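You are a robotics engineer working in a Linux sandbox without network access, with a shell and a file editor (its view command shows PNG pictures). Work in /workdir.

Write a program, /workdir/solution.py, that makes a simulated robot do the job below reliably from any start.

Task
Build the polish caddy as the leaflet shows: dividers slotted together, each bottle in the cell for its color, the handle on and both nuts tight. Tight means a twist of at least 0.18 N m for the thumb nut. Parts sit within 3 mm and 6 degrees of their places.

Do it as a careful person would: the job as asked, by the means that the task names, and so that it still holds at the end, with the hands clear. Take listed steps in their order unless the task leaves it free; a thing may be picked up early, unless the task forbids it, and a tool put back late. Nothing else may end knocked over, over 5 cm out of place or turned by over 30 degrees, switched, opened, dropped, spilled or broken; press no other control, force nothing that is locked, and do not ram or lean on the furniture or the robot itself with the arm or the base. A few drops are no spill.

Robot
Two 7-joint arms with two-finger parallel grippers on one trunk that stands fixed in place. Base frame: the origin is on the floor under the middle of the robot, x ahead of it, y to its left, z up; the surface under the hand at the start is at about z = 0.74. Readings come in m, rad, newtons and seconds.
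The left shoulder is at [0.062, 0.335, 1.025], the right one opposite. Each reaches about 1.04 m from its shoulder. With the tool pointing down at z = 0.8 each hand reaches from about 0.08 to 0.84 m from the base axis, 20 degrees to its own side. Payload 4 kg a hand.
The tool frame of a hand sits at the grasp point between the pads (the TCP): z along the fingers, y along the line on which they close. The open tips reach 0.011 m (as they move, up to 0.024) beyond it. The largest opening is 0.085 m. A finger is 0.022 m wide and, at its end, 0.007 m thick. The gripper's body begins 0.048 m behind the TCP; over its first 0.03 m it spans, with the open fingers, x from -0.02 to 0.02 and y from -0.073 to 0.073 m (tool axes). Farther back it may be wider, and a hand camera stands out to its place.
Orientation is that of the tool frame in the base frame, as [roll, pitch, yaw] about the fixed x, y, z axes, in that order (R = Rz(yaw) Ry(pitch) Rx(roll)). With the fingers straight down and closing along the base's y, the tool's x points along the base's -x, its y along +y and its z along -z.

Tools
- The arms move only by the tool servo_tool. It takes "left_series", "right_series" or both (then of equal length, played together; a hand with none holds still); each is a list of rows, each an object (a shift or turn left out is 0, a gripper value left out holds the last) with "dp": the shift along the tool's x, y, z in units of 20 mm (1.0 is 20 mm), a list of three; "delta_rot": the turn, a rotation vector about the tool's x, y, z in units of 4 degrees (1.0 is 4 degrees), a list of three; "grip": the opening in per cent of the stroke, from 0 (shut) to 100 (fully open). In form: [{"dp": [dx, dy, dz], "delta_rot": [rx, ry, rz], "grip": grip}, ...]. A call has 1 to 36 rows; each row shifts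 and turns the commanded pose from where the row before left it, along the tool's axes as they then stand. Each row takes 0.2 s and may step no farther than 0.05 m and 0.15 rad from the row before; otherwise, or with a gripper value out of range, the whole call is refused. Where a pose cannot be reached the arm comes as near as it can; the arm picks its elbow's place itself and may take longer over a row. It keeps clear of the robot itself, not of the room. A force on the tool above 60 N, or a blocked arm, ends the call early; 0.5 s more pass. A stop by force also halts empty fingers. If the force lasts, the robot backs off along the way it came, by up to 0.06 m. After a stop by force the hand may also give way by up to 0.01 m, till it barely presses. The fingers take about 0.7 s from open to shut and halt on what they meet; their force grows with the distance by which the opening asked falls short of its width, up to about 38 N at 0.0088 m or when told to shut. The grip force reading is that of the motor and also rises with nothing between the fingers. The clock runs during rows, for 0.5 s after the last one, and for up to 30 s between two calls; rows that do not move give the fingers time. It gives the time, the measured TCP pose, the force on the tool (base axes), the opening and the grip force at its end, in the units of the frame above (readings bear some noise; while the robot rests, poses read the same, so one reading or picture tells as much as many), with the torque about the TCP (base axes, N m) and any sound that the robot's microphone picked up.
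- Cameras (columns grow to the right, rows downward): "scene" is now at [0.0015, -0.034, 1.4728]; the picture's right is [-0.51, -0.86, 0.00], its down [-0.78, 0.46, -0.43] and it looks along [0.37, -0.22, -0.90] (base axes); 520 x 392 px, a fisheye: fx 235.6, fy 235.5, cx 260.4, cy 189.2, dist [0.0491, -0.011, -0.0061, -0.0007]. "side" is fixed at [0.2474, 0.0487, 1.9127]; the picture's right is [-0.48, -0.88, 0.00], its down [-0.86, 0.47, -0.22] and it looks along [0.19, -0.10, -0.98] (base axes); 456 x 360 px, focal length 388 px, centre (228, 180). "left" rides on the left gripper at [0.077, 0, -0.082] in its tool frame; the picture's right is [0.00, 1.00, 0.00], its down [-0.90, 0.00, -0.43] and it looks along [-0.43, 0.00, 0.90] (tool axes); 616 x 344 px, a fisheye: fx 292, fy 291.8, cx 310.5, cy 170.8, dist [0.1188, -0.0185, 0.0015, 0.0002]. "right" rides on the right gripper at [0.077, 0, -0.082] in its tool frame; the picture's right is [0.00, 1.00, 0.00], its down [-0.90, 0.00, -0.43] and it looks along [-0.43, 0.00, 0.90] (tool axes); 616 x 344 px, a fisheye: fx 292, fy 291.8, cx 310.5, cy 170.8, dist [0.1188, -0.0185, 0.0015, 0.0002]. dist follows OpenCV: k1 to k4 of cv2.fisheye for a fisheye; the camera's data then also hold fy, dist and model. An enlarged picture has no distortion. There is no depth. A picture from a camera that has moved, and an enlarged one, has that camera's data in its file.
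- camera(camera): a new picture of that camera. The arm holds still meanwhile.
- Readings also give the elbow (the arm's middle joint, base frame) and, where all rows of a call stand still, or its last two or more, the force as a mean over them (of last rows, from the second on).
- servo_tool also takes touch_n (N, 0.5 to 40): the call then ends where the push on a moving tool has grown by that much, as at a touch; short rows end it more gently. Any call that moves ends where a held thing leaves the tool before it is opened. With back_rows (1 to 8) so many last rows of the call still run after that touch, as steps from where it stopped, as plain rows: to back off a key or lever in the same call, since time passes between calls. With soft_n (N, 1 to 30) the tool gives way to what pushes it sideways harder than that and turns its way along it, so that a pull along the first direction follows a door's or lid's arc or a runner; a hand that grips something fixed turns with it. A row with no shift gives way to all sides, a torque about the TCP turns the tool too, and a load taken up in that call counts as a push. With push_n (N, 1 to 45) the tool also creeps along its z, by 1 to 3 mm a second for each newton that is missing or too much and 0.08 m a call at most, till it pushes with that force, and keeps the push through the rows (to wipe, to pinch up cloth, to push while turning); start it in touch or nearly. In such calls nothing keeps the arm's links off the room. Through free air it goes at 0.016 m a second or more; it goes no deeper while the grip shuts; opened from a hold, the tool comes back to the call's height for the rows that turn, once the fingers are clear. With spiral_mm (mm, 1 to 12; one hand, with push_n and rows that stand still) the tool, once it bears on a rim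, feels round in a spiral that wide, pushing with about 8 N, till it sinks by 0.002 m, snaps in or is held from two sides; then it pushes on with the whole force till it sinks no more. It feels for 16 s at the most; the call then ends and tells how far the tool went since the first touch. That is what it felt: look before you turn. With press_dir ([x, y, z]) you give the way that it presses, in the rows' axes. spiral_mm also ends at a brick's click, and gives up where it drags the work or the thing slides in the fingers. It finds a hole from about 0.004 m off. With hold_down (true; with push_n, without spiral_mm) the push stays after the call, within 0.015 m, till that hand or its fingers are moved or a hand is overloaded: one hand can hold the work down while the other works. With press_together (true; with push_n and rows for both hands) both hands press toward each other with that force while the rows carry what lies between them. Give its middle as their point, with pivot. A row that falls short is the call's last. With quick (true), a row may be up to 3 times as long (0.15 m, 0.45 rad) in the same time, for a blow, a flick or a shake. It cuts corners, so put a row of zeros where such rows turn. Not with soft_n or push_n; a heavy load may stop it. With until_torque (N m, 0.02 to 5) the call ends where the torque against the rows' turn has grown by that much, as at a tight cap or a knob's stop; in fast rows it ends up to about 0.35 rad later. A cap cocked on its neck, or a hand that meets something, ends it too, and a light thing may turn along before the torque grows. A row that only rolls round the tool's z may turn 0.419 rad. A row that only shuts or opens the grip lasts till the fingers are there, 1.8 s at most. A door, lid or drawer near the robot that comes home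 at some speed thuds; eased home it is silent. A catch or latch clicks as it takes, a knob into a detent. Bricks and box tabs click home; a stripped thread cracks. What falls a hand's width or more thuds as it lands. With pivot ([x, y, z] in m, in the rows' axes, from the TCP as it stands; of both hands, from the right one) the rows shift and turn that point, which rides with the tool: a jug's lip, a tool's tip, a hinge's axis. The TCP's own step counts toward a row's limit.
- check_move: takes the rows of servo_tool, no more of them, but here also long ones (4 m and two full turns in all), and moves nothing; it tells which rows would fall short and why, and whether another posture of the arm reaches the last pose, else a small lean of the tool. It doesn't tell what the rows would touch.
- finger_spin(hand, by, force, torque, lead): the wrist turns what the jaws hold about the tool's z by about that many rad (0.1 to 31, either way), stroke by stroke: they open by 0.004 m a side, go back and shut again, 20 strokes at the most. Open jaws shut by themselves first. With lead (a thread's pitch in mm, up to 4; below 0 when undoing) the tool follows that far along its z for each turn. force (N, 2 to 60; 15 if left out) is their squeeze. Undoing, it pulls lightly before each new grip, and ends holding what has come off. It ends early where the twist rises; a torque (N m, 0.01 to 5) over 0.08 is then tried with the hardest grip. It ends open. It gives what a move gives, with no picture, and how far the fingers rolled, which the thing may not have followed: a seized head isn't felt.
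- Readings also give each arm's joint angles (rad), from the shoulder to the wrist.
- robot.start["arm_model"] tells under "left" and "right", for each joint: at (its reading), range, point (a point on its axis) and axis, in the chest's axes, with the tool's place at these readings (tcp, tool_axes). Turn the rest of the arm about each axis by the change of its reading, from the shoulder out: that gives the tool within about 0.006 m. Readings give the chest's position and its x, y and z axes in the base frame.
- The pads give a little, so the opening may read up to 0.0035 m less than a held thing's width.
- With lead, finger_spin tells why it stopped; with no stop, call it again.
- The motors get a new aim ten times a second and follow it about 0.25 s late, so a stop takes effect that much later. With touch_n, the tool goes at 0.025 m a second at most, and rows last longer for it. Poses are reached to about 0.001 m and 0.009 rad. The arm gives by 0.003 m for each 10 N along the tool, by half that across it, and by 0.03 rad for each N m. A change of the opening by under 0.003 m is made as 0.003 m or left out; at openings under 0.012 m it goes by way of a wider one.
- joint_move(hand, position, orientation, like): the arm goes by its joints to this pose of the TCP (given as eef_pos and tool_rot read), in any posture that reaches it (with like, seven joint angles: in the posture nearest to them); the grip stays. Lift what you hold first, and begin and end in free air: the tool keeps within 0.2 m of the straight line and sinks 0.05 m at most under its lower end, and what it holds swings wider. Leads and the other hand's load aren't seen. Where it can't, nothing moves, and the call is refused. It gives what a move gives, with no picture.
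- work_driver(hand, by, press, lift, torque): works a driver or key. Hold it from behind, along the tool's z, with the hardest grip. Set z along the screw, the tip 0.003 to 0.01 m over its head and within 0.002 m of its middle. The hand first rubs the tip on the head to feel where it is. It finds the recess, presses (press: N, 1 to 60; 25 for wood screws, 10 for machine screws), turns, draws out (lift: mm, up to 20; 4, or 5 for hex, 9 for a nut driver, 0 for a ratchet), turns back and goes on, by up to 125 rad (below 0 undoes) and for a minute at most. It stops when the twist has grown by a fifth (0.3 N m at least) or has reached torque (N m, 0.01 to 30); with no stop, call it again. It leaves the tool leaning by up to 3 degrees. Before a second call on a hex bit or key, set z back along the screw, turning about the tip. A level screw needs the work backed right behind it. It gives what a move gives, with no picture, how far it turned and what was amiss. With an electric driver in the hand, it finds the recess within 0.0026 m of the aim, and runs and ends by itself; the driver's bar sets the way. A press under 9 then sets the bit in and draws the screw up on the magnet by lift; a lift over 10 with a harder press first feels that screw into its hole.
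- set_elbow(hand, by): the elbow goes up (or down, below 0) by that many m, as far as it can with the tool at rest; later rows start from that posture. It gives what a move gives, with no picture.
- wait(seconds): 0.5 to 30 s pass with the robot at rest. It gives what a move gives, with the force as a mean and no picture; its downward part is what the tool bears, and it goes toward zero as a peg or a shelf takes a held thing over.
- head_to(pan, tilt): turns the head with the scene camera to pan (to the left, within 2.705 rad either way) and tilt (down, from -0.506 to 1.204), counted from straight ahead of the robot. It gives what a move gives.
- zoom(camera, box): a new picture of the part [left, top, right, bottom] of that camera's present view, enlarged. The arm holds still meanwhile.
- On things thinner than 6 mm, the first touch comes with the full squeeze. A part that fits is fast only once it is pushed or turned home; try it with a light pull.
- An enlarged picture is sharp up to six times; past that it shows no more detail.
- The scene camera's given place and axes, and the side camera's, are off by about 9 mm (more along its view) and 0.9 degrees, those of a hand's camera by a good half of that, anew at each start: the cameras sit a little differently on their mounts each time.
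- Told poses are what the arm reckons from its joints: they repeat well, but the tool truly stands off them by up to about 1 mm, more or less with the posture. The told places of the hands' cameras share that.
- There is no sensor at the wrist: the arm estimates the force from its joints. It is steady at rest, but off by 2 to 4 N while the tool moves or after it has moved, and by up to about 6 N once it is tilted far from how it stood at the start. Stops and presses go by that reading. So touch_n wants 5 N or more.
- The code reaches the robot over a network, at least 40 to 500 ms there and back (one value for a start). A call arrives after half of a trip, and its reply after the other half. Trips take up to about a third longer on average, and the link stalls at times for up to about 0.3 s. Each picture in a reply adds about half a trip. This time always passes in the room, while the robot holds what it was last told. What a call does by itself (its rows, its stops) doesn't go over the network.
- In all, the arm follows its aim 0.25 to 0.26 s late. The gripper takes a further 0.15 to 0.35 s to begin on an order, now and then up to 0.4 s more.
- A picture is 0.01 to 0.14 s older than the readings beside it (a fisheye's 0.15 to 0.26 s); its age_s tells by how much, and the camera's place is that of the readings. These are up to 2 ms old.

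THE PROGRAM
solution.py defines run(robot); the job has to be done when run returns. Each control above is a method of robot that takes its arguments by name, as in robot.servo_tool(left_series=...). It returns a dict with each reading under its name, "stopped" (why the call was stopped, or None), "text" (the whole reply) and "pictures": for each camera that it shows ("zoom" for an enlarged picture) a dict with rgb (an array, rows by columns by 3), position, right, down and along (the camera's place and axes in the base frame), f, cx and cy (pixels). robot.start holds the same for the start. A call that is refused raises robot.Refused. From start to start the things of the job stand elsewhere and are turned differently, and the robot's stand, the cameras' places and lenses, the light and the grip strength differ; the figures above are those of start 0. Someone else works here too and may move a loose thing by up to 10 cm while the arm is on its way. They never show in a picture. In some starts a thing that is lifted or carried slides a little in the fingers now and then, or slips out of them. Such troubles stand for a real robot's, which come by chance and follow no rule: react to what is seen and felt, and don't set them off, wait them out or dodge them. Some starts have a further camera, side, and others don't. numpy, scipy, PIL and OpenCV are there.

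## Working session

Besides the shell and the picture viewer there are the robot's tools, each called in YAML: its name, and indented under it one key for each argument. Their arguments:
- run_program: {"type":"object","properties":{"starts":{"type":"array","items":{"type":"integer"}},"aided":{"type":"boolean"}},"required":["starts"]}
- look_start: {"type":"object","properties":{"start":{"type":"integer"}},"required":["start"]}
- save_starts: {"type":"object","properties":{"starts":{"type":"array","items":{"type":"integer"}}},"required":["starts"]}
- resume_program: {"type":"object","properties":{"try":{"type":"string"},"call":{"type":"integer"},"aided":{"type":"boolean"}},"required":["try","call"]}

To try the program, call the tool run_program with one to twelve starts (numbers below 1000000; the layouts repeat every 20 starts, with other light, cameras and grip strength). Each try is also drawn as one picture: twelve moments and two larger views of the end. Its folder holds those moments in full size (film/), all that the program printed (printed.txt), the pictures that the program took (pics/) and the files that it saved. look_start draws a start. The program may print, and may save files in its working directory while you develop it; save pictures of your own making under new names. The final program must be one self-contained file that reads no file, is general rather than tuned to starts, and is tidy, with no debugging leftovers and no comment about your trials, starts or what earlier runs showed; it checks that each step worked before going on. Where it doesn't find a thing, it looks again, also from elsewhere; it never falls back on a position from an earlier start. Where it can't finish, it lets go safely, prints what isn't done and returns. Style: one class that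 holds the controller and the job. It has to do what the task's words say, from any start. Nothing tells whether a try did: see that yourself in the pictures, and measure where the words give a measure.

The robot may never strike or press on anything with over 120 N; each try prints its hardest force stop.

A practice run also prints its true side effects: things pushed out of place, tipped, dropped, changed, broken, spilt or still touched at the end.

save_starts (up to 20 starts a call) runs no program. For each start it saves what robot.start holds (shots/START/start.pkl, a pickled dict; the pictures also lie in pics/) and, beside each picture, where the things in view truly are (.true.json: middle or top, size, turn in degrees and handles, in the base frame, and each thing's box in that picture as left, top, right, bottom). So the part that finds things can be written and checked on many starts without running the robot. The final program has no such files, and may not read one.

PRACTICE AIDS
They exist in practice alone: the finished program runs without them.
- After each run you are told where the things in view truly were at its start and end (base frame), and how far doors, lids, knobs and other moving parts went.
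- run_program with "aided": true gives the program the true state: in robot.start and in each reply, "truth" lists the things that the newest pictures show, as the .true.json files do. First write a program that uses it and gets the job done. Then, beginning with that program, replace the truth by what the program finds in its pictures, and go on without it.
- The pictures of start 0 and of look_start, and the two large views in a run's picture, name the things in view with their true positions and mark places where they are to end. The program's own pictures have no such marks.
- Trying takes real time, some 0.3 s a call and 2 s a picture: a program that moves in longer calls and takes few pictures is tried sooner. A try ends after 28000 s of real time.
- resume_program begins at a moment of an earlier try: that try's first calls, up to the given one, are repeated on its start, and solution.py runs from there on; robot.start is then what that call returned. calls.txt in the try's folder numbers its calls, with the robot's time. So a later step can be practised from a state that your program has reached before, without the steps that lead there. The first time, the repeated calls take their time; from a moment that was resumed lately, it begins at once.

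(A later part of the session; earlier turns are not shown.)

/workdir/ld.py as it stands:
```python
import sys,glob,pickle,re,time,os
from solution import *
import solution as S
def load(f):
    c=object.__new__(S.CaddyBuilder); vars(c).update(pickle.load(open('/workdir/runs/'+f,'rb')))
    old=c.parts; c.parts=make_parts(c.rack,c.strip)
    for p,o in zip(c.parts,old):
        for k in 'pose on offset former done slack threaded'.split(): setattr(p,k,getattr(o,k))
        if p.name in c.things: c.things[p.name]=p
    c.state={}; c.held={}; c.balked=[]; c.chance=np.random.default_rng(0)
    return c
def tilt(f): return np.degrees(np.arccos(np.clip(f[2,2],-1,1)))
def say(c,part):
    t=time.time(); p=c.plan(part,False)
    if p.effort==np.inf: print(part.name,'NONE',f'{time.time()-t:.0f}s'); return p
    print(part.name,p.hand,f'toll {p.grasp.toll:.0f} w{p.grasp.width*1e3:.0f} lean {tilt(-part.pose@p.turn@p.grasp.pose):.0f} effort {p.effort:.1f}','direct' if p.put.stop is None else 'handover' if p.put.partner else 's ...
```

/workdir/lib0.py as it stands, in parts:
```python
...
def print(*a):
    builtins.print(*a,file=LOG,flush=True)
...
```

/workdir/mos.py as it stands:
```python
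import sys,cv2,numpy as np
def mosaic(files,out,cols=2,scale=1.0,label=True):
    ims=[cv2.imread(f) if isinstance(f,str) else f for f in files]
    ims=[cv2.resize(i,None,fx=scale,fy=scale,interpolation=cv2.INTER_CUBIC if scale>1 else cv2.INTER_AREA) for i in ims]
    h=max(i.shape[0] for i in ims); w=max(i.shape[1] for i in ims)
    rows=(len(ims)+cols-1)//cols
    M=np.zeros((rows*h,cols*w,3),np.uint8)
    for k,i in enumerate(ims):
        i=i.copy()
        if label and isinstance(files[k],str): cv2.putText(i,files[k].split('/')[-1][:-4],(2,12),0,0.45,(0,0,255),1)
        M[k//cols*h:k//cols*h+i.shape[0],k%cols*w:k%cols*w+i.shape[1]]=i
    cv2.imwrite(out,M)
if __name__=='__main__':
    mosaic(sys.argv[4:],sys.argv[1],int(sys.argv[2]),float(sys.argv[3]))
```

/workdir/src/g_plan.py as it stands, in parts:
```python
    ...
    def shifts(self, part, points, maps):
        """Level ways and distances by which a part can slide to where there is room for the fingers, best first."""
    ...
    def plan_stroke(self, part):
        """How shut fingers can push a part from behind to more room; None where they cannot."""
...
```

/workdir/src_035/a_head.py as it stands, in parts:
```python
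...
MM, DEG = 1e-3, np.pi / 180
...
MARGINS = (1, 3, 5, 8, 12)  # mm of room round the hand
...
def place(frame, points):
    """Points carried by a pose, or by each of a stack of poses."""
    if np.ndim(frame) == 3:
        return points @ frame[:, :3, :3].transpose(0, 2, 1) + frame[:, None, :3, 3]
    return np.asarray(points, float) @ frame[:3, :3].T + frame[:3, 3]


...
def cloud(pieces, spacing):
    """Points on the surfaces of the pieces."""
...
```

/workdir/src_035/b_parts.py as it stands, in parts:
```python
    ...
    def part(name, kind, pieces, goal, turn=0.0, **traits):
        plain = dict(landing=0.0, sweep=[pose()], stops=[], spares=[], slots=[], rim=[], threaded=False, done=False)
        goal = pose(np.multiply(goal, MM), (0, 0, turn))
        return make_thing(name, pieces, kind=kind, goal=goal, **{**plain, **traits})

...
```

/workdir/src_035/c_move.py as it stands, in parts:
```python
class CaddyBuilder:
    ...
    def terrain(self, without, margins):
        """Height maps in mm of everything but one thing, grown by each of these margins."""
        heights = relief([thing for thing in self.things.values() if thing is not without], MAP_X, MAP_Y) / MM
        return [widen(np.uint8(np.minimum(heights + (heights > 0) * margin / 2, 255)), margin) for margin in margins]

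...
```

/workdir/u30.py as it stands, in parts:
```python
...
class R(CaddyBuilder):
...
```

```bash
cd /workdir && grep -E "^PLAN|INJECT|GAVEUP|DONE|LOST|rummage|SHOVE|pick F|SURVEY" runs/034_start61/log.txt | cut -c1-200 | head -24; ls runs/034_start61/*inspect* | head; OMP_NUM_THREADS=1 python3 -c "
from ld import *
for n in (84,109,134,209):
    c=load(f'034_start61/state_{n}.pkl'); part=c.parts[0]; R=np.linalg.inv(c.rack.pose)
    print(n,'in rack frame', (place(R@part.pose,np.array([(-.103,0,0),(.103,0,0),(-.103,0,.038),(.103,0,.038)]))*1e3).round().tolist())
    maps,points=c.terrain(part,MARGINS),place(part.pose,cloud(part.pieces,2*MM))
    sh=c.shifts(part,points[::len(points)//500+1],maps)
    print([((R[:3,:3]@w)[:2].round(2).tolist(),round(d*1e3)) for w,d in sh[:14]],len(sh))
    st=c.plan_stroke(part); print(st.hand,(R[:3,:3]@st.way).round(2),(R@st.path[0])[:3,3]*1e3,(R@st.path[-1])[:3,3]*1e3,st.effort)
"
```

```text
SURVEY 77.0 (521.9,-4.3,0.0,-87.5) (518.7,318.7,-0.0,-89.6)
PLAN #50 t77 long divider at (569.4,319.3,8.0,-89.5) left g4/9 w3 lean 0 effort 2.9 
INJECT long divider here (561.1,317.7,67.5,-89.2)
  #67 LOST long divider (561.0,317.2,107.4,-89.2)
  rummage long divider True (585.1,322.2,13.0,89.3) tilt 108 on None 223s
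PLAN #84 t138 long divider at (585.1,322.2,13.0,89.3) NONE
  #84 SHOVE
  rummage long divider True (585.3,315.2,12.7,89.6) tilt 108 on None 144s
PLAN #109 t223 long divider at (585.3,315.2,12.7,89.6) NONE
  #109 SHOVE
  rummage long divider True (585.3,307.2,12.6,89.6) tilt 108 on None 216s
PLAN #134 t304 long divider at (585.3,307.2,12.6,89.6) NONE
  #134 SHOVE
  rummage long divider True (584.1,299.3,13.6,89.4) tilt 108 on None 187s
PLAN #159 t390 long divider at (584.1,299.3,13.6,89.4) NONE
  #159 SHOVE
  rummage long divider True (584.3,287.4,13.6,89.8) tilt 108 on None 190s
PLAN #184 t478 long divider at (584.3,287.4,13.6,89.8) NONE
  #184 SHOVE
  rummage long divider True (583.1,282.7,11.5,89.9) tilt 105 on None 160s
PLAN #209 t564 long divider at (583.1,282.7,11.5,89.9) NONE
  #209 SHOVE
  rummage long divider True (582.9,275.1,11.8,89.9) tilt 105 on None 177s
PLAN #234 t647 long divider at (582.9,275.1,11.8,89.9) NONE
runs/034_start61/004_inspect_long_divider.jpg
runs/034_start61/005_inspect_long_divider.jpg
runs/034_start61/006_inspect_long_divider.jpg
runs/034_start61/008_inspect_long_divider.jpg
runs/034_start61/009_inspect_long_divider.jpg
runs/034_start61/010_inspect_long_divider.jpg
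runs/034_start61/012_inspect_long_divider.jpg
runs/034_start61/013_inspect_long_divider.jpg
runs/034_start61/014_inspect_long_divider.jpg
runs/034_start61/016_inspect_long_divider.jpg
84 in rack frame [[99.0, 64.0, 14.0], [-106.0, 68.0, 12.0], [100.0, 100.0, 2.0], [-106.0, 104.0, 1.0]]
[([-1.0, 0.02], 55), ([-1.0, 0.0], 55), ([-1.0, 0.02], 70), ([-1.0, 0.0], 70), ([-1.0, 0.02], 85), ([-1.0, 0.0], 85), ([-0.97, -0.24], 20), ([-0.97, -0.26], 20), ([1.0, -0.02], 10), ([1.0, -0.0], 10), ([0.97, -0.26], 10), ([0.96, -0.28], 10), ([0.87, -0.5], 10), ([-0.88, -0.48], 10)] 16
left [ 1.   -0.02 -0.  ] [-124.11876232   86.73810453   25.33402852] [-104.12328867   86.31262445   25.33402852] 6.726850787001442
109 in rack frame [[107.0, 65.0, 13.0], [-99.0, 67.0, 12.0], [107.0, 101.0, 2.0], [-99.0, 103.0, 1.0]]
[([-1.0, 0.01], 65), ([-1.0, 0.0], 65), ([-1.0, 0.01], 80), ([-1.0, 0.0], 80), ([-1.0, 0.01], 95), ([-1.0, 0.0], 95), ([1.0, -0.01], 10), ([1.0, -0.0], 10), ([0.97, -0.26], 10), ([0.96, -0.27], 10), ([-0.97, -0.25], 10), ([-0.97, -0.26], 10), ([1.0, -0.01], 25), ([1.0, -0.0], 25)] 18
left [ 1.   -0.01 -0.  ] [-116.99324391   89.54998936   25.33402852] [-96.99456785  89.31986817  25.33402852] 6.968114948306673
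134 in rack frame [[115.0, 65.0, 13.0], [-91.0, 67.0, 12.0], [115.0, 101.0, 1.0], [-91.0, 103.0, 1.0]]
[([-1.0, 0.01], 70), ([-1.0, 0.0], 70), ([-1.0, 0.01], 85), ([-1.0, 0.0], 85), ([-1.0, 0.01], 100), ([-1.0, 0.0], 100), ([1.0, -0.01], 10), ([1.0, 0.0], 10), ([0.97, -0.26], 10), ([-0.97, -0.25], 10), ([0.96, -0.27], 10), ([-0.97, -0.26], 10), ([0.87, -0.5], 10), ([0.86, -0.51], 10)] 16
left [ 1.   -0.01 -0.  ] [-108.95024268   85.68181941   25.33402853] [-88.95177951  85.43388596  25.33402853] 6.834207651541773
209 in rack frame [[138.0, 64.0, 12.0], [-68.0, 65.0, 11.0], [139.0, 100.0, 2.0], [-67.0, 102.0, 2.0]]
[([-1.0, 0.01], 95), ([-1.0, 0.0], 95), ([-1.0, 0.01], 110), ([-1.0, 0.0], 110), ([-1.0, 0.01], 125), ([-1.0, 0.0], 125), ([1.0, -0.01], 10), ([1.0, 0.0], 10), ([0.97, -0.26], 10), ([-0.97, -0.25], 10), ([0.96, -0.27], 10), ([-0.97, -0.26], 10), ([1.0, -0.01], 25), ([1.0, 0.0], 25)] 14
left [ 1.   -0.01 -0.  ] [-85.48990051  87.75884809  25.33402853] [-65.49077532  87.5717869   25.33402853] 6.428014924113105
```

```bash
cd /workdir && ls runs/034_start61/*over* | head -3; python3 mos.py /tmp/m.jpg 1 0.75 runs/034_start61/007_over.jpg runs/034_start61/004_inspect_long_divider.jpg
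```

```text
runs/034_start61/001_over.jpg
runs/034_start61/007_over.jpg
runs/034_start61/011_over.jpg
```

View /tmp/m.jpg

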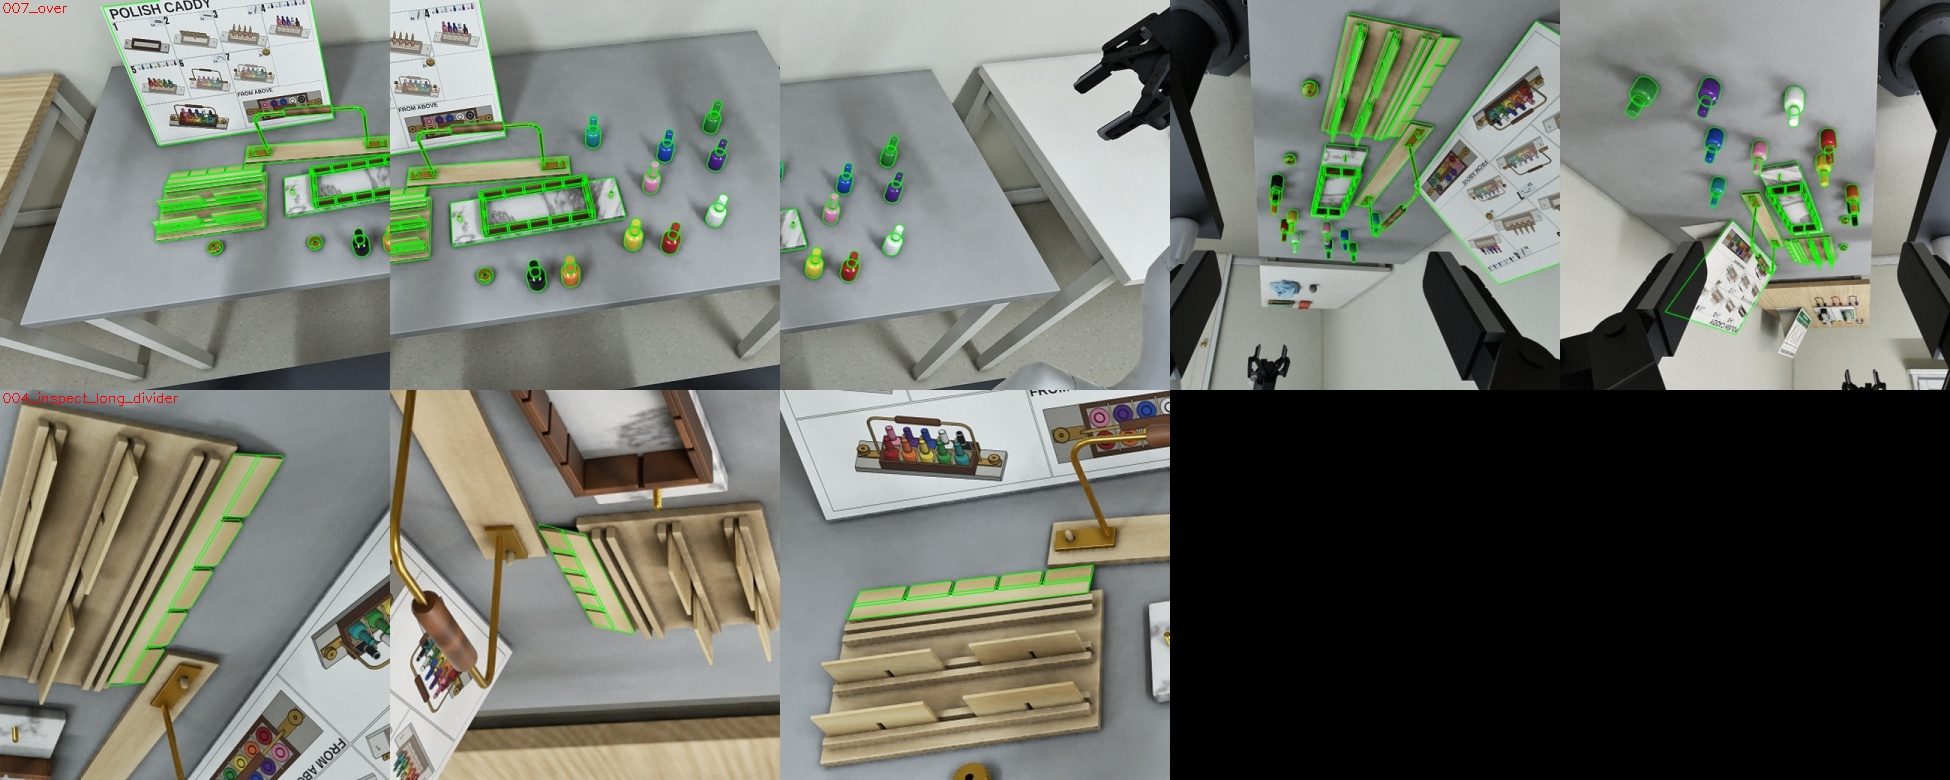

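```bash
cd /workdir && for s in 52 53 54 55 56 57 58 59 60; do echo == $s; awk '/^PLAN.* handle at/{f=1} /^PLAN.*nut 1/{f=0} f' runs/034_start$s/log.txt | grep -E "^PLAN|INJECT|GAVEUP|DONE|LOST|rummage|SHOVE|pick F|locate handle|confirm.*False|TRAVEL" | cut -c1-170 | head -20; done
```

```text
== 52
PLAN #494 t880 handle at (529.5,-145.7,8.0,84.0) right g4/9 w18 lean 0 effort 2.8 
INJECT handle base (407.7,-149.5,94.4,81.9)
  #510 LOST handle (407.3,-149.8,133.7,81.9)
  rummage handle True (414.7,-164.0,18.3,75.7) tilt 22 on None 242s
PLAN #527 t920 handle at (414.7,-164.0,18.3,75.7) right g3/9 w18 lean 2 effort 3.5 
DONE handle
== 53
PLAN #1087 t1788 handle at (647.6,-10.4,8.0,89.7) right g3/9 w18 lean 20 effort 4.3 
INJECT handle here (661.6,-8.8,68.4,89.7)
  #1104 LOST handle (659.9,-7.8,108.2,89.7)
  [154] #1112 confirm handle's stand False 0.06/222 moved [-0.  0.  0.]
  [155] #1112 confirm purple bottle False 0.01/107 moved [0. 0. 0.]
  locate handle's stand False 
  rummage purple bottle True (726.4,-168.4,16.5,93.8) tilt 90 on None 123s
  rummage handle True (680.6,-12.4,10.9,-89.3) tilt 90 on None 150s
PLAN #1130 t1825 handle at (680.6,-12.4,10.9,-89.3) NONE
  #1130 SHOVE
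  [163] #1146 confirm handle's stand False 0.04/216 moved [-0.  0.  0.]
  locate handle's stand False 
  rummage handle False (680.6,-12.4,10.9,-89.3) tilt 90 on None 147s
  rummage handle False (680.6,-12.4,10.9,-89.3) tilt 90 on None 110s
  rummage handle True (680.8,1.2,10.9,-89.3) tilt 90 on None 136s
PLAN #1183 t2078 handle at (680.8,1.2,10.9,-89.3) right gimpro17/9 w18 lean 30 effort 244.8 stop (546.4,-307.4,20.9,-89.3) tilt 90 1s
  #1195 pick False 0.0099
  [176] #1204 confirm handle's stand False 0.04/216 moved [-0.  0.  0.]
  locate handle's stand False 
  rummage handle True (684.3,1.3,10.9,91.2) tilt 90 on None 156s
== 54
PLAN #608 t1214 handle at (545.3,-50.4,8.0,89.9) right g4/9 w18 lean 0 effort 2.8 
INJECT handle here (530.9,-53.6,98.7,90.3)
  #624 LOST handle (530.8,-53.4,138.1,90.3)
  [89] #632 confirm handle's stand False 0.38/239 moved [0. 0. 0.]
  [90] #632 confirm black bottle False 0.06/142 moved [ 0. -0. -0.]
  locate handle's stand True (553.8,-48.6,0.0,92.0) tilt 0
  rummage handle True (548.9,-35.0,10.9,92.3) tilt 90 on None 191s
PLAN #641 t1252 handle at (548.9,-35.0,10.9,92.3) NONE
  #641 SHOVE
  rummage handle True (546.6,-48.3,10.9,90.6) tilt 90 on None 182s
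PLAN #666 t1334 handle at (546.6,-48.3,10.9,90.6) NONE
  #666 SHOVE
  rummage handle True (547.4,-34.4,10.9,-89.4) tilt 90 on None 159s
PLAN #691 t1422 handle at (547.4,-34.4,10.9,-89.4) NONE
  #691 SHOVE
  rummage handle False (547.4,-34.4,10.9,-89.4) tilt 90 on None 172s
  rummage handle False (547.4,-34.4,10.9,-89.4) tilt 90 on None 120s
  rummage handle True (545.0,-48.9,37.2,90.9) tilt 95 on None 97s
PLAN #744 t1635 handle at (545.0,-48.9,37.2,90.9) left gimpro17/9 w18 lean 25 effort 68.5 handover (479.6,106.4,234.9,173.5) tilt 70 2s
  [113] #748 confirm handle False 0.20/179 moved [-0.  0.  0.]
== 55
PLAN #508 t1059 handle at (555.9,-116.4,8.0,90.5) right g4/9 w18 lean 0 effort 2.8 
INJECT handle here (560.0,-103.2,59.3,90.6)
  #525 LOST handle (559.9,-103.0,99.5,90.6)
  rummage handle False (559.9,-103.0,99.5,90.6) tilt 8 on None 220s
  rummage handle False (559.9,-103.0,99.5,90.6) tilt 8 on None 170s
  rummage handle False (559.9,-103.0,99.5,90.6) tilt 8 on None 180s
  rummage handle False (559.9,-103.0,99.5,90.6) tilt 8 on None 167s
  rummage handle False (559.9,-103.0,99.5,90.6) tilt 8 on None 139s
  rummage handle True (557.4,-110.3,10.9,91.8) tilt 90 on None 129s
PLAN #612 t1415 handle at (557.4,-110.3,10.9,91.8) right gimpro6/9 w18 lean 0 effort 38.7 handover (383.9,-84.4,219.1,162.5) tilt 57 7s
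PLAN #650 t1530 handle at (463.6,396.0,305.1,100.4) left g8/9 w18 lean 33 effort 2.8 
DONE handle
== 56
PLAN #562 t1132 handle at (699.2,-71.2,8.0,91.0) right g3/9 w18 lean 20 effort 4.4 
INJECT handle here (704.4,-85.7,92.1,91.2)
  #578 LOST handle (704.2,-85.3,132.9,91.2)
  rummage handle True (727.0,-139.1,10.9,-49.3) tilt 90 on None 218s
PLAN #595 t1172 handle at (727.0,-139.1,10.9,-49.3) right gimpro17/9 w18 lean 30 effort 55.0 handover (427.5,-109.4,238.6,0.0) tilt 70 3s
  #607 pick False 0.0101
  rummage handle True (732.5,-138.5,10.9,-47.7) tilt 90 on None 168s
PLAN #625 t1264 handle at (732.5,-138.5,10.9,-47.7) right gimpro17/9 w18 lean 30 effort 56.5 handover (472.5,-109.4,238.6,0.0) tilt 70 4s
  #636 LOST handle (733.5,-137.7,40.9,-48.2)
  #636 pick False 0.0
  rummage handle True (737.9,-137.3,10.9,-46.6) tilt 90 on None 151s
PLAN #654 t1347 handle at (737.9,-137.3,10.9,-46.6) right gimpro17/9 w18 lean 30 effort 56.5 handover (472.5,-109.4,238.6,0.0) tilt 70 5s
  #665 LOST handle (738.8,-138.1,24.4,-46.7)
  #665 pick False 0.0
  rummage handle True (744.5,-136.0,10.9,-44.8) tilt 90 on None 117s
PLAN #683 t1431 handle at (744.5,-136.0,10.9,-44.8) right gimpro17/9 w18 lean 30 effort 57.4 handover (375.8,-83.5,238.6,-30.0) tilt 70 3s
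  #694 LOST handle (744.0,-137.8,24.1,-45.3)
  #694 pick False 0.0
  rummage handle True (747.4,-136.5,10.9,136.2) tilt 90 on None 183s
PLAN #712 t1514 handle at (747.4,-136.5,10.9,136.2) right gimpro17/9 w18 lean 30 effort 57.6 handover (375.8,-83.5,238.6,150.0) tilt 70 4s
== 57
PLAN #1256 t2623 handle at (648.0,-120.8,8.0,94.7) right g4/9 w18 lean 0 effort 3.1 
INJECT handle here (634.8,-113.8,64.4,94.3)
  #1273 LOST handle (634.8,-114.2,104.6,94.3)
  [186] #1281 confirm handle's stand False 0.07/236 moved [0. 0. 0.]
  [187] #1281 confirm black bottle False 0.07/134 moved [-0. -0. -0.]
  locate handle's stand True (616.7,-129.0,-0.0,89.4) tilt 0
  rummage black bottle True (505.4,109.4,16.5,3.8) tilt 90 on None 74s
  rummage handle True (590.4,-131.7,10.9,88.3) tilt 90 on None 102s
PLAN #1299 t2665 handle at (590.4,-131.7,10.9,88.3) NONE
  #1299 SHOVE
  rummage handle True (598.6,-101.9,10.9,89.9) tilt 90 on None 101s
PLAN #1324 t2789 handle at (598.6,-101.9,10.9,89.9) right gimpro17/9 w18 lean 30 effort 255.6 stop (597.6,-498.2,20.9,89.9) tilt 90 1s
  #1336 pick False 0.0099
  rummage handle True (597.7,-101.9,10.9,89.7) tilt 90 on None 83s
PLAN #1354 t2882 handle at (597.7,-101.9,10.9,89.7) right gimpro17/9 w18 lean 30 effort 255.6 stop (597.6,-498.6,20.9,89.7) tilt 90 1s
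  #1366 pick False 0.0099
  rummage handle True (596.4,-102.4,10.9,89.6) tilt 90 on None 85s
PLAN #1384 t2972 handle at (596.4,-102.4,10.9,89.6) NONE
  #1384 SHOVE
  rummage handle True (595.7,-125.9,10.9,-91.5) tilt 90 on None 82s
== 58
PLAN #1077 t1825 handle at (645.5,-70.6,8.0,94.5) right g4/9 w18 lean 0 effort 3.2 
INJECT handle here (659.9,-75.3,99.1,94.4)
  #1093 LOST handle (659.5,-75.2,138.7,94.5)
  [150] #1101 confirm handle's stand False 0.15/240 moved [0. 0. 0.]
  locate handle's stand False 
  rummage handle False (659.5,-75.2,138.7,94.5) tilt 8 on None 196s
  rummage handle False (659.5,-75.2,138.7,94.5) tilt 8 on None 95s
  rummage handle False (659.5,-75.2,138.7,94.5) tilt 8 on None 145s
  rummage handle False (659.5,-75.2,138.7,94.5) tilt 8 on None 143s
  rummage handle False (659.5,-75.2,138.7,94.5) tilt 8 on None 153s
  rummage handle False (659.5,-75.2,138.7,94.5) tilt 8 on None 135s
GAVEUP handle the handle is not to be found
  [169] #1185 confirm handle's stand False 0.11/235 moved [0. 0. 0.]
  locate handle's stand False 
== 59
PLAN #797 t1752 handle at (633.4,-93.0,8.0,87.8) right g4/9 w18 lean 0 effort 3.0 
INJECT handle base (525.7,-134.7,95.1,85.8)
  #813 LOST handle (524.7,-135.3,135.5,85.8)
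  rummage handle True (500.5,-135.2,50.3,84.1) tilt 108 on None 185s
PLAN #830 t1790 handle at (500.5,-135.2,50.3,84.1) left gimpro6/9 w18 lean 3 effort 39.4 handover (472.5,106.5,225.3,-180.0) tilt 62 7s
PLAN #868 t1913 handle at (454.3,-463.5,270.8,-101.9) right g3/9 w18 lean 30 effort 2.1 
DONE handle
== 60
PLAN #535 t1115 handle at (594.9,-100.2,8.0,90.0) right g4/9 w18 lean 0 effort 2.8 
INJECT handle base (338.2,-87.5,95.2,89.2)
  #552 LOST handle (337.9,-88.2,134.9,89.1)
  rummage handle True (345.2,-84.4,29.1,89.0) tilt 5 on base 245s
PLAN #569 t1162 handle at (345.2,-84.4,29.1,89.0) left g4/9 w18 lean 5 effort 2.8 
DONE handle
```

```bash
cd /workdir && ls runs/034_start53/15[3-9]*jpg runs/034_start58/1[45][0-9]*jpg runs/034_start55/*handle*jpg | tr '\n' ' '; python3 mos.py /tmp/m.jpg 1 0.7 runs/034_start53/154_*.jpg runs/034_start58/150_*.jpg runs/034_start57/186_*.jpg
```

```text
runs/034_start53/153_confirm_handle's_stand.jpg runs/034_start53/154_confirm_handle's_stand.jpg runs/034_start53/155_confirm_purple_bottle.jpg runs/034_start53/156_inspect_purple_bottle.jpg runs/034_start53/157_inspect_purple_bottle.jpg runs/034_start53/158_inspect_purple_bottle.jpg runs/034_start53/159_inspect_handle.jpg runs/034_start55/068_confirm_handle's_stand.jpg runs/034_start55/069_confirm_handle's_stand.jpg runs/034_start55/070_inspect_handle.jpg runs/034_start55/071_inspect_handle.jpg runs/034_start55/072_inspect_handle.jpg runs/034_start55/073_inspect_handle.jpg runs/034_start55/074_inspect_handle.jpg runs/034_start55/075_inspect_handle.jpg runs/034_start55/076_inspect_handle.jpg runs/034_start55/077_inspect_handle.jpg runs/034_start55/078_inspect_handle.jpg runs/034_start55/079_inspect_handle.jpg runs/034_start55/080_inspect_handle.jpg runs/034_start55/081_inspect_handle.jpg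 runs/034_start55/082_inspect_handle.jpg runs/034_start55/083_inspect_handle.jpg runs/034_start55/084_inspect_handle.jpg runs/034_start55/085_inspect_handle.jpg runs/034_start55/086_inspect_handle.jpg runs/034_start55/087_inspect_handle.jpg runs/034_start55/089_confirm_handle.jpg runs/034_start55/090_confirm_handle.jpg runs/034_start55/091_sees_handle.jpg runs/034_start55/092_sees_handle.jpg runs/034_start55/094_gauge_handle.jpg runs/034_start55/095_gauge_handle.jpg runs/034_start55/096_gauge_handle.jpg runs/034_start58/140_inspect_pink_bottle.jpg runs/034_start58/141_over.jpg runs/034_start58/142_confirm_pink_bottle.jpg runs/034_start58/143_confirm_pink_bottle.jpg runs/034_start58/144_gauge_pink_bottle.jpg runs/034_start58/145_gauge_pink_bottle.jpg runs/034_start58/146_gauge_pink_bottle.jpg runs/034_start58/147_over.jpg runs/034_start58/148_confirm_handle's_stand.jpg runs/034_start58/149_confirm_handle's_stand.jpg runs/034_start58/150_confirm_handle's_stand.jpg runs/034_start58/151_inspect_handle.jpg runs/034_start58/152_inspect_handle.jpg runs/034_start58/153_inspect_handle.jpg runs/034_start58/154_inspect_handle.jpg runs/034_start58/155_inspect_handle.jpg runs/034_start58/156_inspect_handle.jpg runs/034_start58/157_inspect_handle.jpg runs/034_start58/158_inspect_handle.jpg runs/034_start58/159_inspect_handle.jpg 
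```

View /tmp/m.jpg

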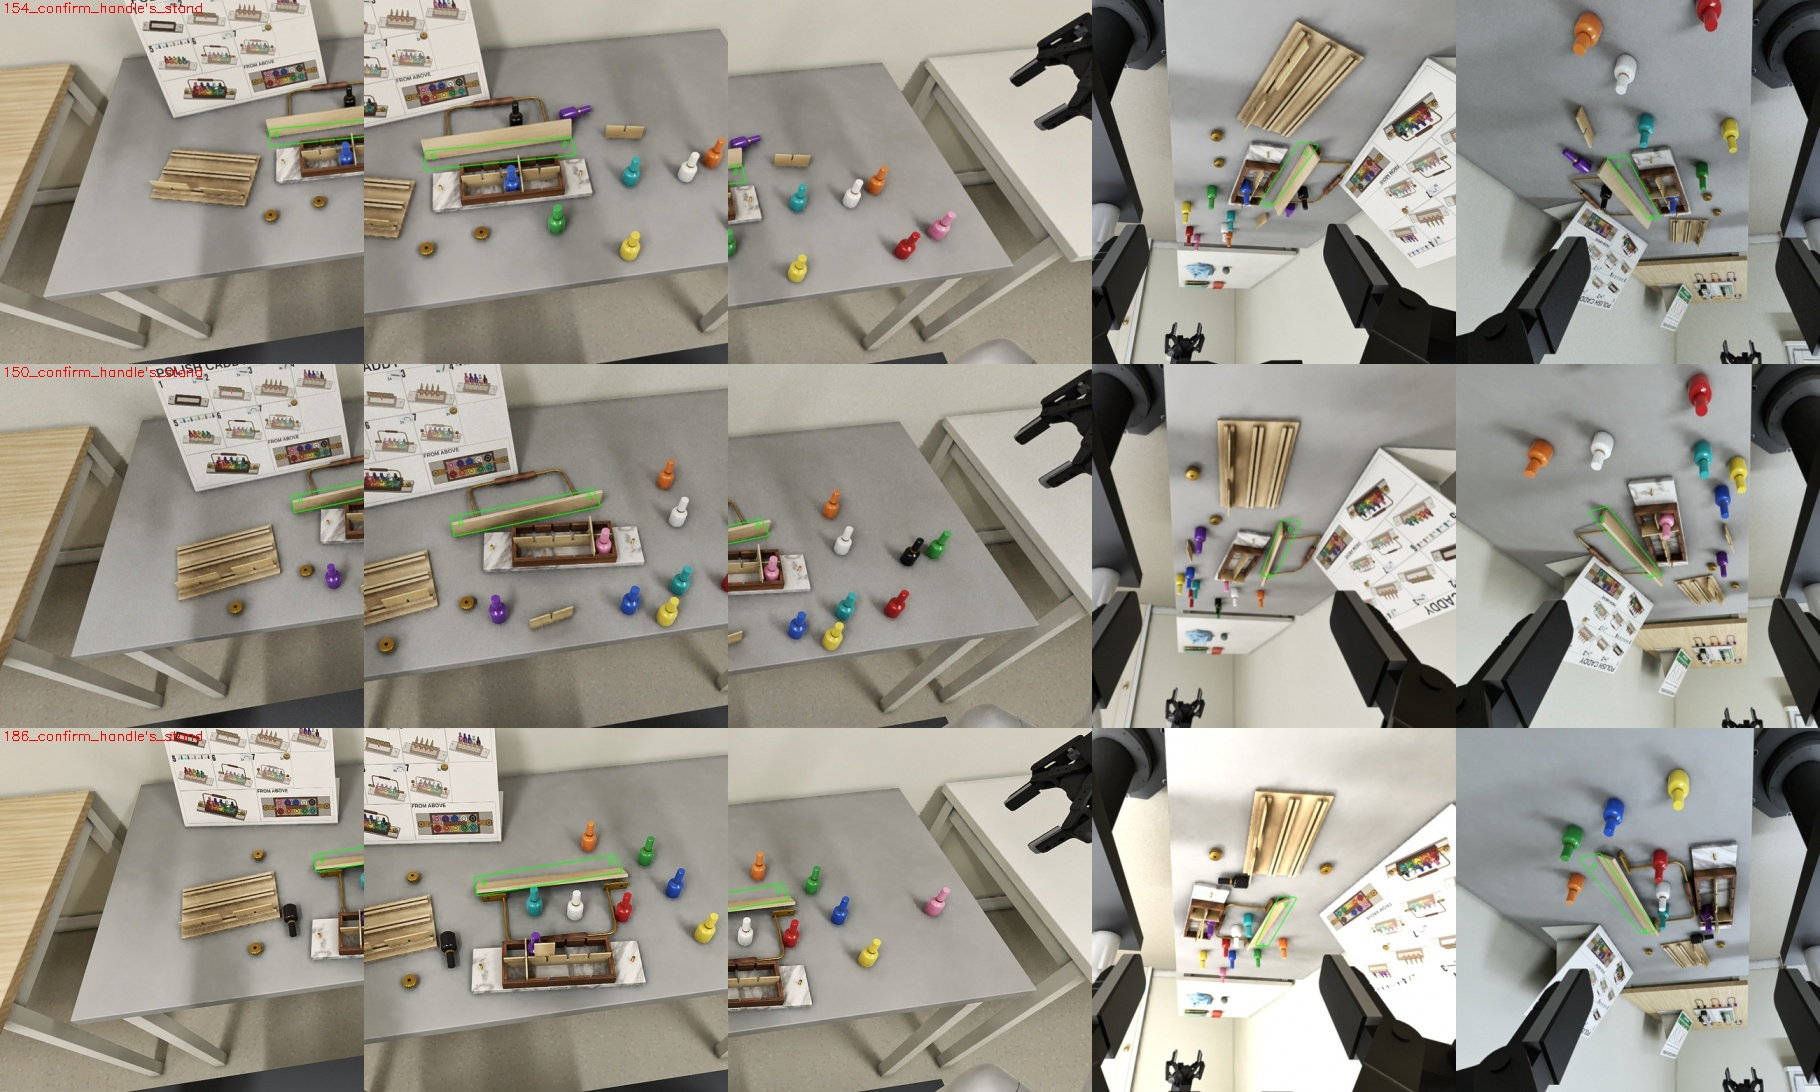

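```bash
cd /workdir && for r in runs/034_start* runs/031* runs/032* runs/027_start* runs/029_start*; do awk -v r=$r '/^PLAN/{p=$0; t=""} /stopped in row|#[0-9]+ t[0-9]+ /{t=t" "$4" "$6} /pick (True|False)/{ if (p ~ /impro/ && p!="") {n=split(p,a," "); sub(/^PLAN /,"",p); gsub(/effort.*/,"",p); print substr(r,6), p, "|", $3, $4, t; p=""}}' $r/log.txt; done | sed -E 's/ t[0-9]+ / /; s/divider/d/; s/_start/./' | cut -c1-150
```

```text
034.52 #85 long d at (377.0,-133.0,30.0,-101.2) left gimpro6/9 w38 lean 40  | True 0.0381  long at
034.52 #224 short d 1 at (377.0,170.7,19.2,84.2) right gimpro6/18 w38 lean 1  | True 0.0381  short 1
034.52 #341 short d 2 at (443.7,-119.0,42.3,155.6) left gimpro17/18 w38 lean 0  | True 0.0381  short 2
034.53 #108 long d at (641.1,311.9,1.5,-100.6) left gimpro11/9 w38 lean 0  | False 0.0099  long at z26.9 w0.0
034.53 #138 long d at (639.0,312.3,1.5,80.2) left gimpro11/9 w38 lean 0  | True 0.038  long at
034.53 #277 short d 1 at (510.4,192.0,7.9,-105.2) left gimpro13/18 w38 lean 0  | False 0.0119  short 1
034.53 #307 short d 1 at (489.5,190.8,44.9,77.7) left gimpro6/18 w3 lean 20  | True 0.0026  short 1
034.53 #732 short d 1 at (659.6,-304.3,38.0,-101.6) right gimpro6/18 w3 lean 0  | True 0.0026  short 1
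034.53 #767 short d 1 at (652.1,-303.8,38.0,-101.7) right gimpro6/18 w3 lean 0  | True 0.0026  short 1
034.53 #802 short d 1 at (652.4,-305.5,38.0,-101.5) right gimpro6/18 w3 lean 0  | True 0.0026  short 1
034.53 #837 short d 1 at (653.0,-304.6,38.0,-101.3) right gimpro6/18 w3 lean 0  | True 0.0026  short 1
034.53 #872 short d 1 at (652.6,-304.7,38.0,-101.2) right gimpro6/18 w3 lean 0  | True 0.0026  short 1
034.53 #933 short d 2 at (550.2,-18.5,52.9,176.0) left gimpro6/18 w38 lean 0  | True 0.038  short 2
034.53 #1183 handle at (680.8,1.2,10.9,-89.3) right gimpro17/9 w18 lean 30  | False 0.0099  handle (680.8,1.2,10.9,-89.3)
034.53 #1213 handle at (684.3,1.3,10.9,91.2) right gimpro17/9 w18 lean 30  | False 0.0099  handle (684.3,1.3,10.9,91.2)
034.54 #84 long d at (509.1,263.8,1.5,80.7) left gimpro11/9 w38 lean 0  | True 0.0381  long at
034.54 #277 short d 1 at (375.0,200.1,21.1,86.0) left gimpro7/18 w38 lean 18  | True 0.0381  short 1
034.54 #393 short d 2 at (291.1,-52.8,24.2,-0.3) right gimpro6/18 w38 lean 20  | False 0.0464  short 2
034.54 #419 short d 2 at (251.3,-26.9,1.5,1.1) right gimpro11/18 w38 lean 0  | True 0.0381  short 2
034.54 #449 short d 2 at (323.0,91.9,37.1,71.0) left gimpro6/18 w38 lean 0  | True 0.0381  short 2
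034.54 #744 handle at (545.0,-48.9,37.2,90.9) left gimpro17/9 w18 lean 25  | False 0.0099  handle (545.0,-48.9,37.2,90.9)
034.55 #84 long d at (439.9,-137.1,28.3,96.4) left gimpro6/9 w38 lean 40  | True 0.0381  long at
034.55 #195 short d 1 at (371.4,144.6,20.1,-80.9) left gimpro9/18 w38 lean 2  | True 0.0381  short 1
034.55 #310 short d 2 at (405.6,-121.2,50.1,1.3) left gimpro6/18 w38 lean 1  | True 0.0381  short 2
034.55 #612 handle at (557.4,-110.3,10.9,91.8) right gimpro6/9 w18 lean 0  | True 0.0175  handle (557.4,-110.3,10.9,91.8)
034.56 #197 short d 1 at (595.0,128.1,18.5,-86.5) left gimpro12/18 w38 lean 8  | True 0.0379  short 1
034.56 #451 purple bottle at (711.1,-396.4,16.5,105.4) right gimpro6/9 w77 lean 5  | True 0.0768  purple at
034.56 #595 handle at (727.0,-139.1,10.9,-49.3) right gimpro17/9 w18 lean 30  | False 0.0101  handle (727.0,-139.1,10.9,-49.3) z37.3 w0.0
034.56 #625 handle at (732.5,-138.5,10.9,-47.7) right gimpro17/9 w18 lean 30  | False 0.0  handle (732.5,-138.5,10.9,-47.7) z61.4 w0.0
034.56 #654 handle at (737.9,-137.3,10.9,-46.6) right gimpro17/9 w18 lean 30  | False 0.0  handle (737.9,-137.3,10.9,-46.6) z45.1 w0.0
034.56 #683 handle at (744.5,-136.0,10.9,-44.8) right gimpro17/9 w18 lean 30  | False 0.0  handle (744.5,-136.0,10.9,-44.8) z45.4 w0.0
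034.56 #712 handle at (747.4,-136.5,10.9,136.2) right gimpro17/9 w18 lean 30  | False 0.0  handle (747.4,-136.5,10.9,136.2) z41.6 w0.0
034.56 #741 handle at (751.0,-136.8,10.9,-42.3) right gimpro17/9 w18 lean 30  | False 0.0  handle (751.0,-136.8,10.9,-42.3) z44.3 w0.0
034.56 #770 handle at (754.4,-136.4,10.9,139.0) right gimpro17/9 w18 lean 30  | True 0.0163  handle (754.4,-136.4,10.9,139.0)
034.56 #800 handle at (762.2,-136.7,10.9,142.7) right gimpro17/9 w18 lean 30  | False 0.0  handle (762.2,-136.7,10.9,142.7) z49.9 w0.0
034.56 #829 handle at (764.8,-135.4,10.9,143.0) right gimpro17/9 w18 lean 30  | False 0.0  handle (764.8,-135.4,10.9,143.0) z48.4 w0.0
034.56 #858 handle at (765.4,-134.3,10.9,143.5) right gimpro17/9 w18 lean 30  | False 0.0  handle (765.4,-134.3,10.9,143.5) z49.1 w0.0
034.56 #887 handle at (768.5,-134.1,10.9,144.5) right gimpro17/9 w18 lean 30  | False 0.0  handle (768.5,-134.1,10.9,144.5) z46.7 w0.0
034.57 #108 long d at (614.5,207.9,1.5,87.4) left gimpro11/9 w38 lean 0  | False 0.0099  long at
034.57 #138 long d at (616.1,208.0,1.5,86.4) left gimpro11/9 w38 lean 0  | True 0.0381  long at
034.57 #172 long d at (445.6,47.2,25.0,45.7) left gimpro7/9 w38 lean 5  | True 0.0381  long at
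034.57 #282 short d 1 at (535.1,183.2,25.3,-84.8) left gimpro22/18 w38 lean 0  | False 0.0301  short 1
034.57 #790 short d 1 at (760.7,316.6,1.5,103.7) left gimpro11/18 w38 lean 0  | True 0.0381  short 1
034.57 #1324 handle at (598.6,-101.9,10.9,89.9) right gimpro17/9 w18 lean 30  | False 0.0099  handle (598.6,-101.9,10.9,89.9)
034.57 #1354 handle at (597.7,-101.9,10.9,89.7) right gimpro17/9 w18 lean 30  | False 0.0099  handle (597.7,-101.9,10.9,89.7)
034.58 #84 long d at (357.8,-84.5,1.5,95.6) left gimpro11/9 w38 lean 0  | True 0.038  long at
034.58 #222 short d 1 at (509.9,135.8,7.0,92.4) right gimpro12/18 w38 lean 0  | True 0.0367  short 1
034.58 #331 short d 2 at (525.6,-138.0,53.6,177.8) right gimpro6/18 w38 lean 0  | True 0.0376  short 2
034.58 #764 short d 2 at (366.7,-127.2,38.0,100.6) left gimpro6/18 w3 lean 0  | True 0.0029  short 2
034.58 #799 short d 2 at (365.5,-82.6,38.0,-79.1) left gimpro6/18 w3 lean 0  | True 0.0029  short 2
034.58 #834 short d 2 at (365.2,-82.0,38.0,100.7) left gimpro6/18 w3 lean 0  | True 0.0029  short 2
034.58 #869 short d 2 at (364.5,-82.4,38.0,-79.4) left gimpro6/18 w3 lean 0  | True 0.0029  short 2
034.58 #904 short d 2 at (364.3,-82.9,38.0,-79.5) left gimpro6/18 w3 lean 0  | True 0.0029  short 2
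034.58 #939 short d 2 at (364.2,-81.9,38.0,-79.3) left gimpro6/18 w3 lean 0  | True 0.0029  short 2
034.58 #974 short d 2 at (365.4,-82.7,38.0,-79.2) left gimpro6/18 w3 lean 0  | True 0.0029  short 2
034.59 #109 long d at (511.3,243.9,20.9,-94.0) left gimpro7/9 w38 lean 17  | True 0.038  long at
034.59 #227 short d 1 at (461.8,121.9,27.0,91.6) left gimpro19/18 w38 lean 41  | False 0.01  short 1 z36.5 w0.0
034.59 #257 short d 1 at (431.7,132.1,46.7,-75.2) left gimpro6/18 w3 lean 0  | True 0.0029  short 1
034.59 #292 short d 1 at (363.8,-18.0,38.0,-75.1) left gimpro6/18 w3 lean 0  | True 0.0029  short 1
034.59 #327 short d 1 at (364.1,-50.8,38.0,-74.8) left gimpro6/18 w3 lean 0  | True 0.0029  short 1
034.59 #362 short d 1 at (364.0,-51.3,38.0,-74.9) left gimpro6/18 w3 lean 0  | True 0.0029  short 1
034.59 #397 short d 1 at (364.2,-51.1,38.0,-74.6) left gimpro6/18 w3 lean 0  | True 0.0029  short 1
034.59 #432 short d 1 at (363.6,-50.9,38.0,-74.5) left gimpro6/18 w3 lean 0  | True 0.0029  short 1
034.59 #467 short d 1 at (363.3,-49.7,38.0,-74.5) left gimpro6/18 w3 lean 0  | True 0.0029  short 1
034.59 #502 short d 1 at (363.7,-51.3,38.0,-74.6) left gimpro6/18 w3 lean 0  | True 0.0029  short 1
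034.59 #537 short d 1 at (363.7,-51.2,38.0,-74.6) left gimpro6/18 w3 lean 0  | True 0.0029  short 1
034.59 #572 short d 1 at (363.8,-50.7,38.0,-74.5) left gimpro6/18 w3 lean 0  | True 0.0029  short 1
034.59 #830 handle at (500.5,-135.2,50.3,84.1) left gimpro6/9 w18 lean 3  | True 0.0175  handle (500.5,-135.2,50.3,84.1)
034.60 #91 long d at (347.9,-99.7,30.8,-92.4) right gimpro7/9 w38 lean 20  | True 0.0381  long at
034.60 #232 short d 1 at (569.8,156.6,19.4,-70.6) left gimpro9/18 w38 lean 1  | True 0.0381  short 1
034.60 #340 short d 2 at (437.2,-98.2,25.1,175.0) right gimpro7/18 w38 lean 2  | True 0.0381  short 2
031.105 #85 long d at (539.6,317.5,11.6,79.2) left gimpro13/9 w38 lean 0  | True 0.0372  long at
032.107 #474 short d 4 at (526.1,161.1,15.9,175.4) right gimpro7/18 w38 lean 20  | True 0.0381  short 4
```

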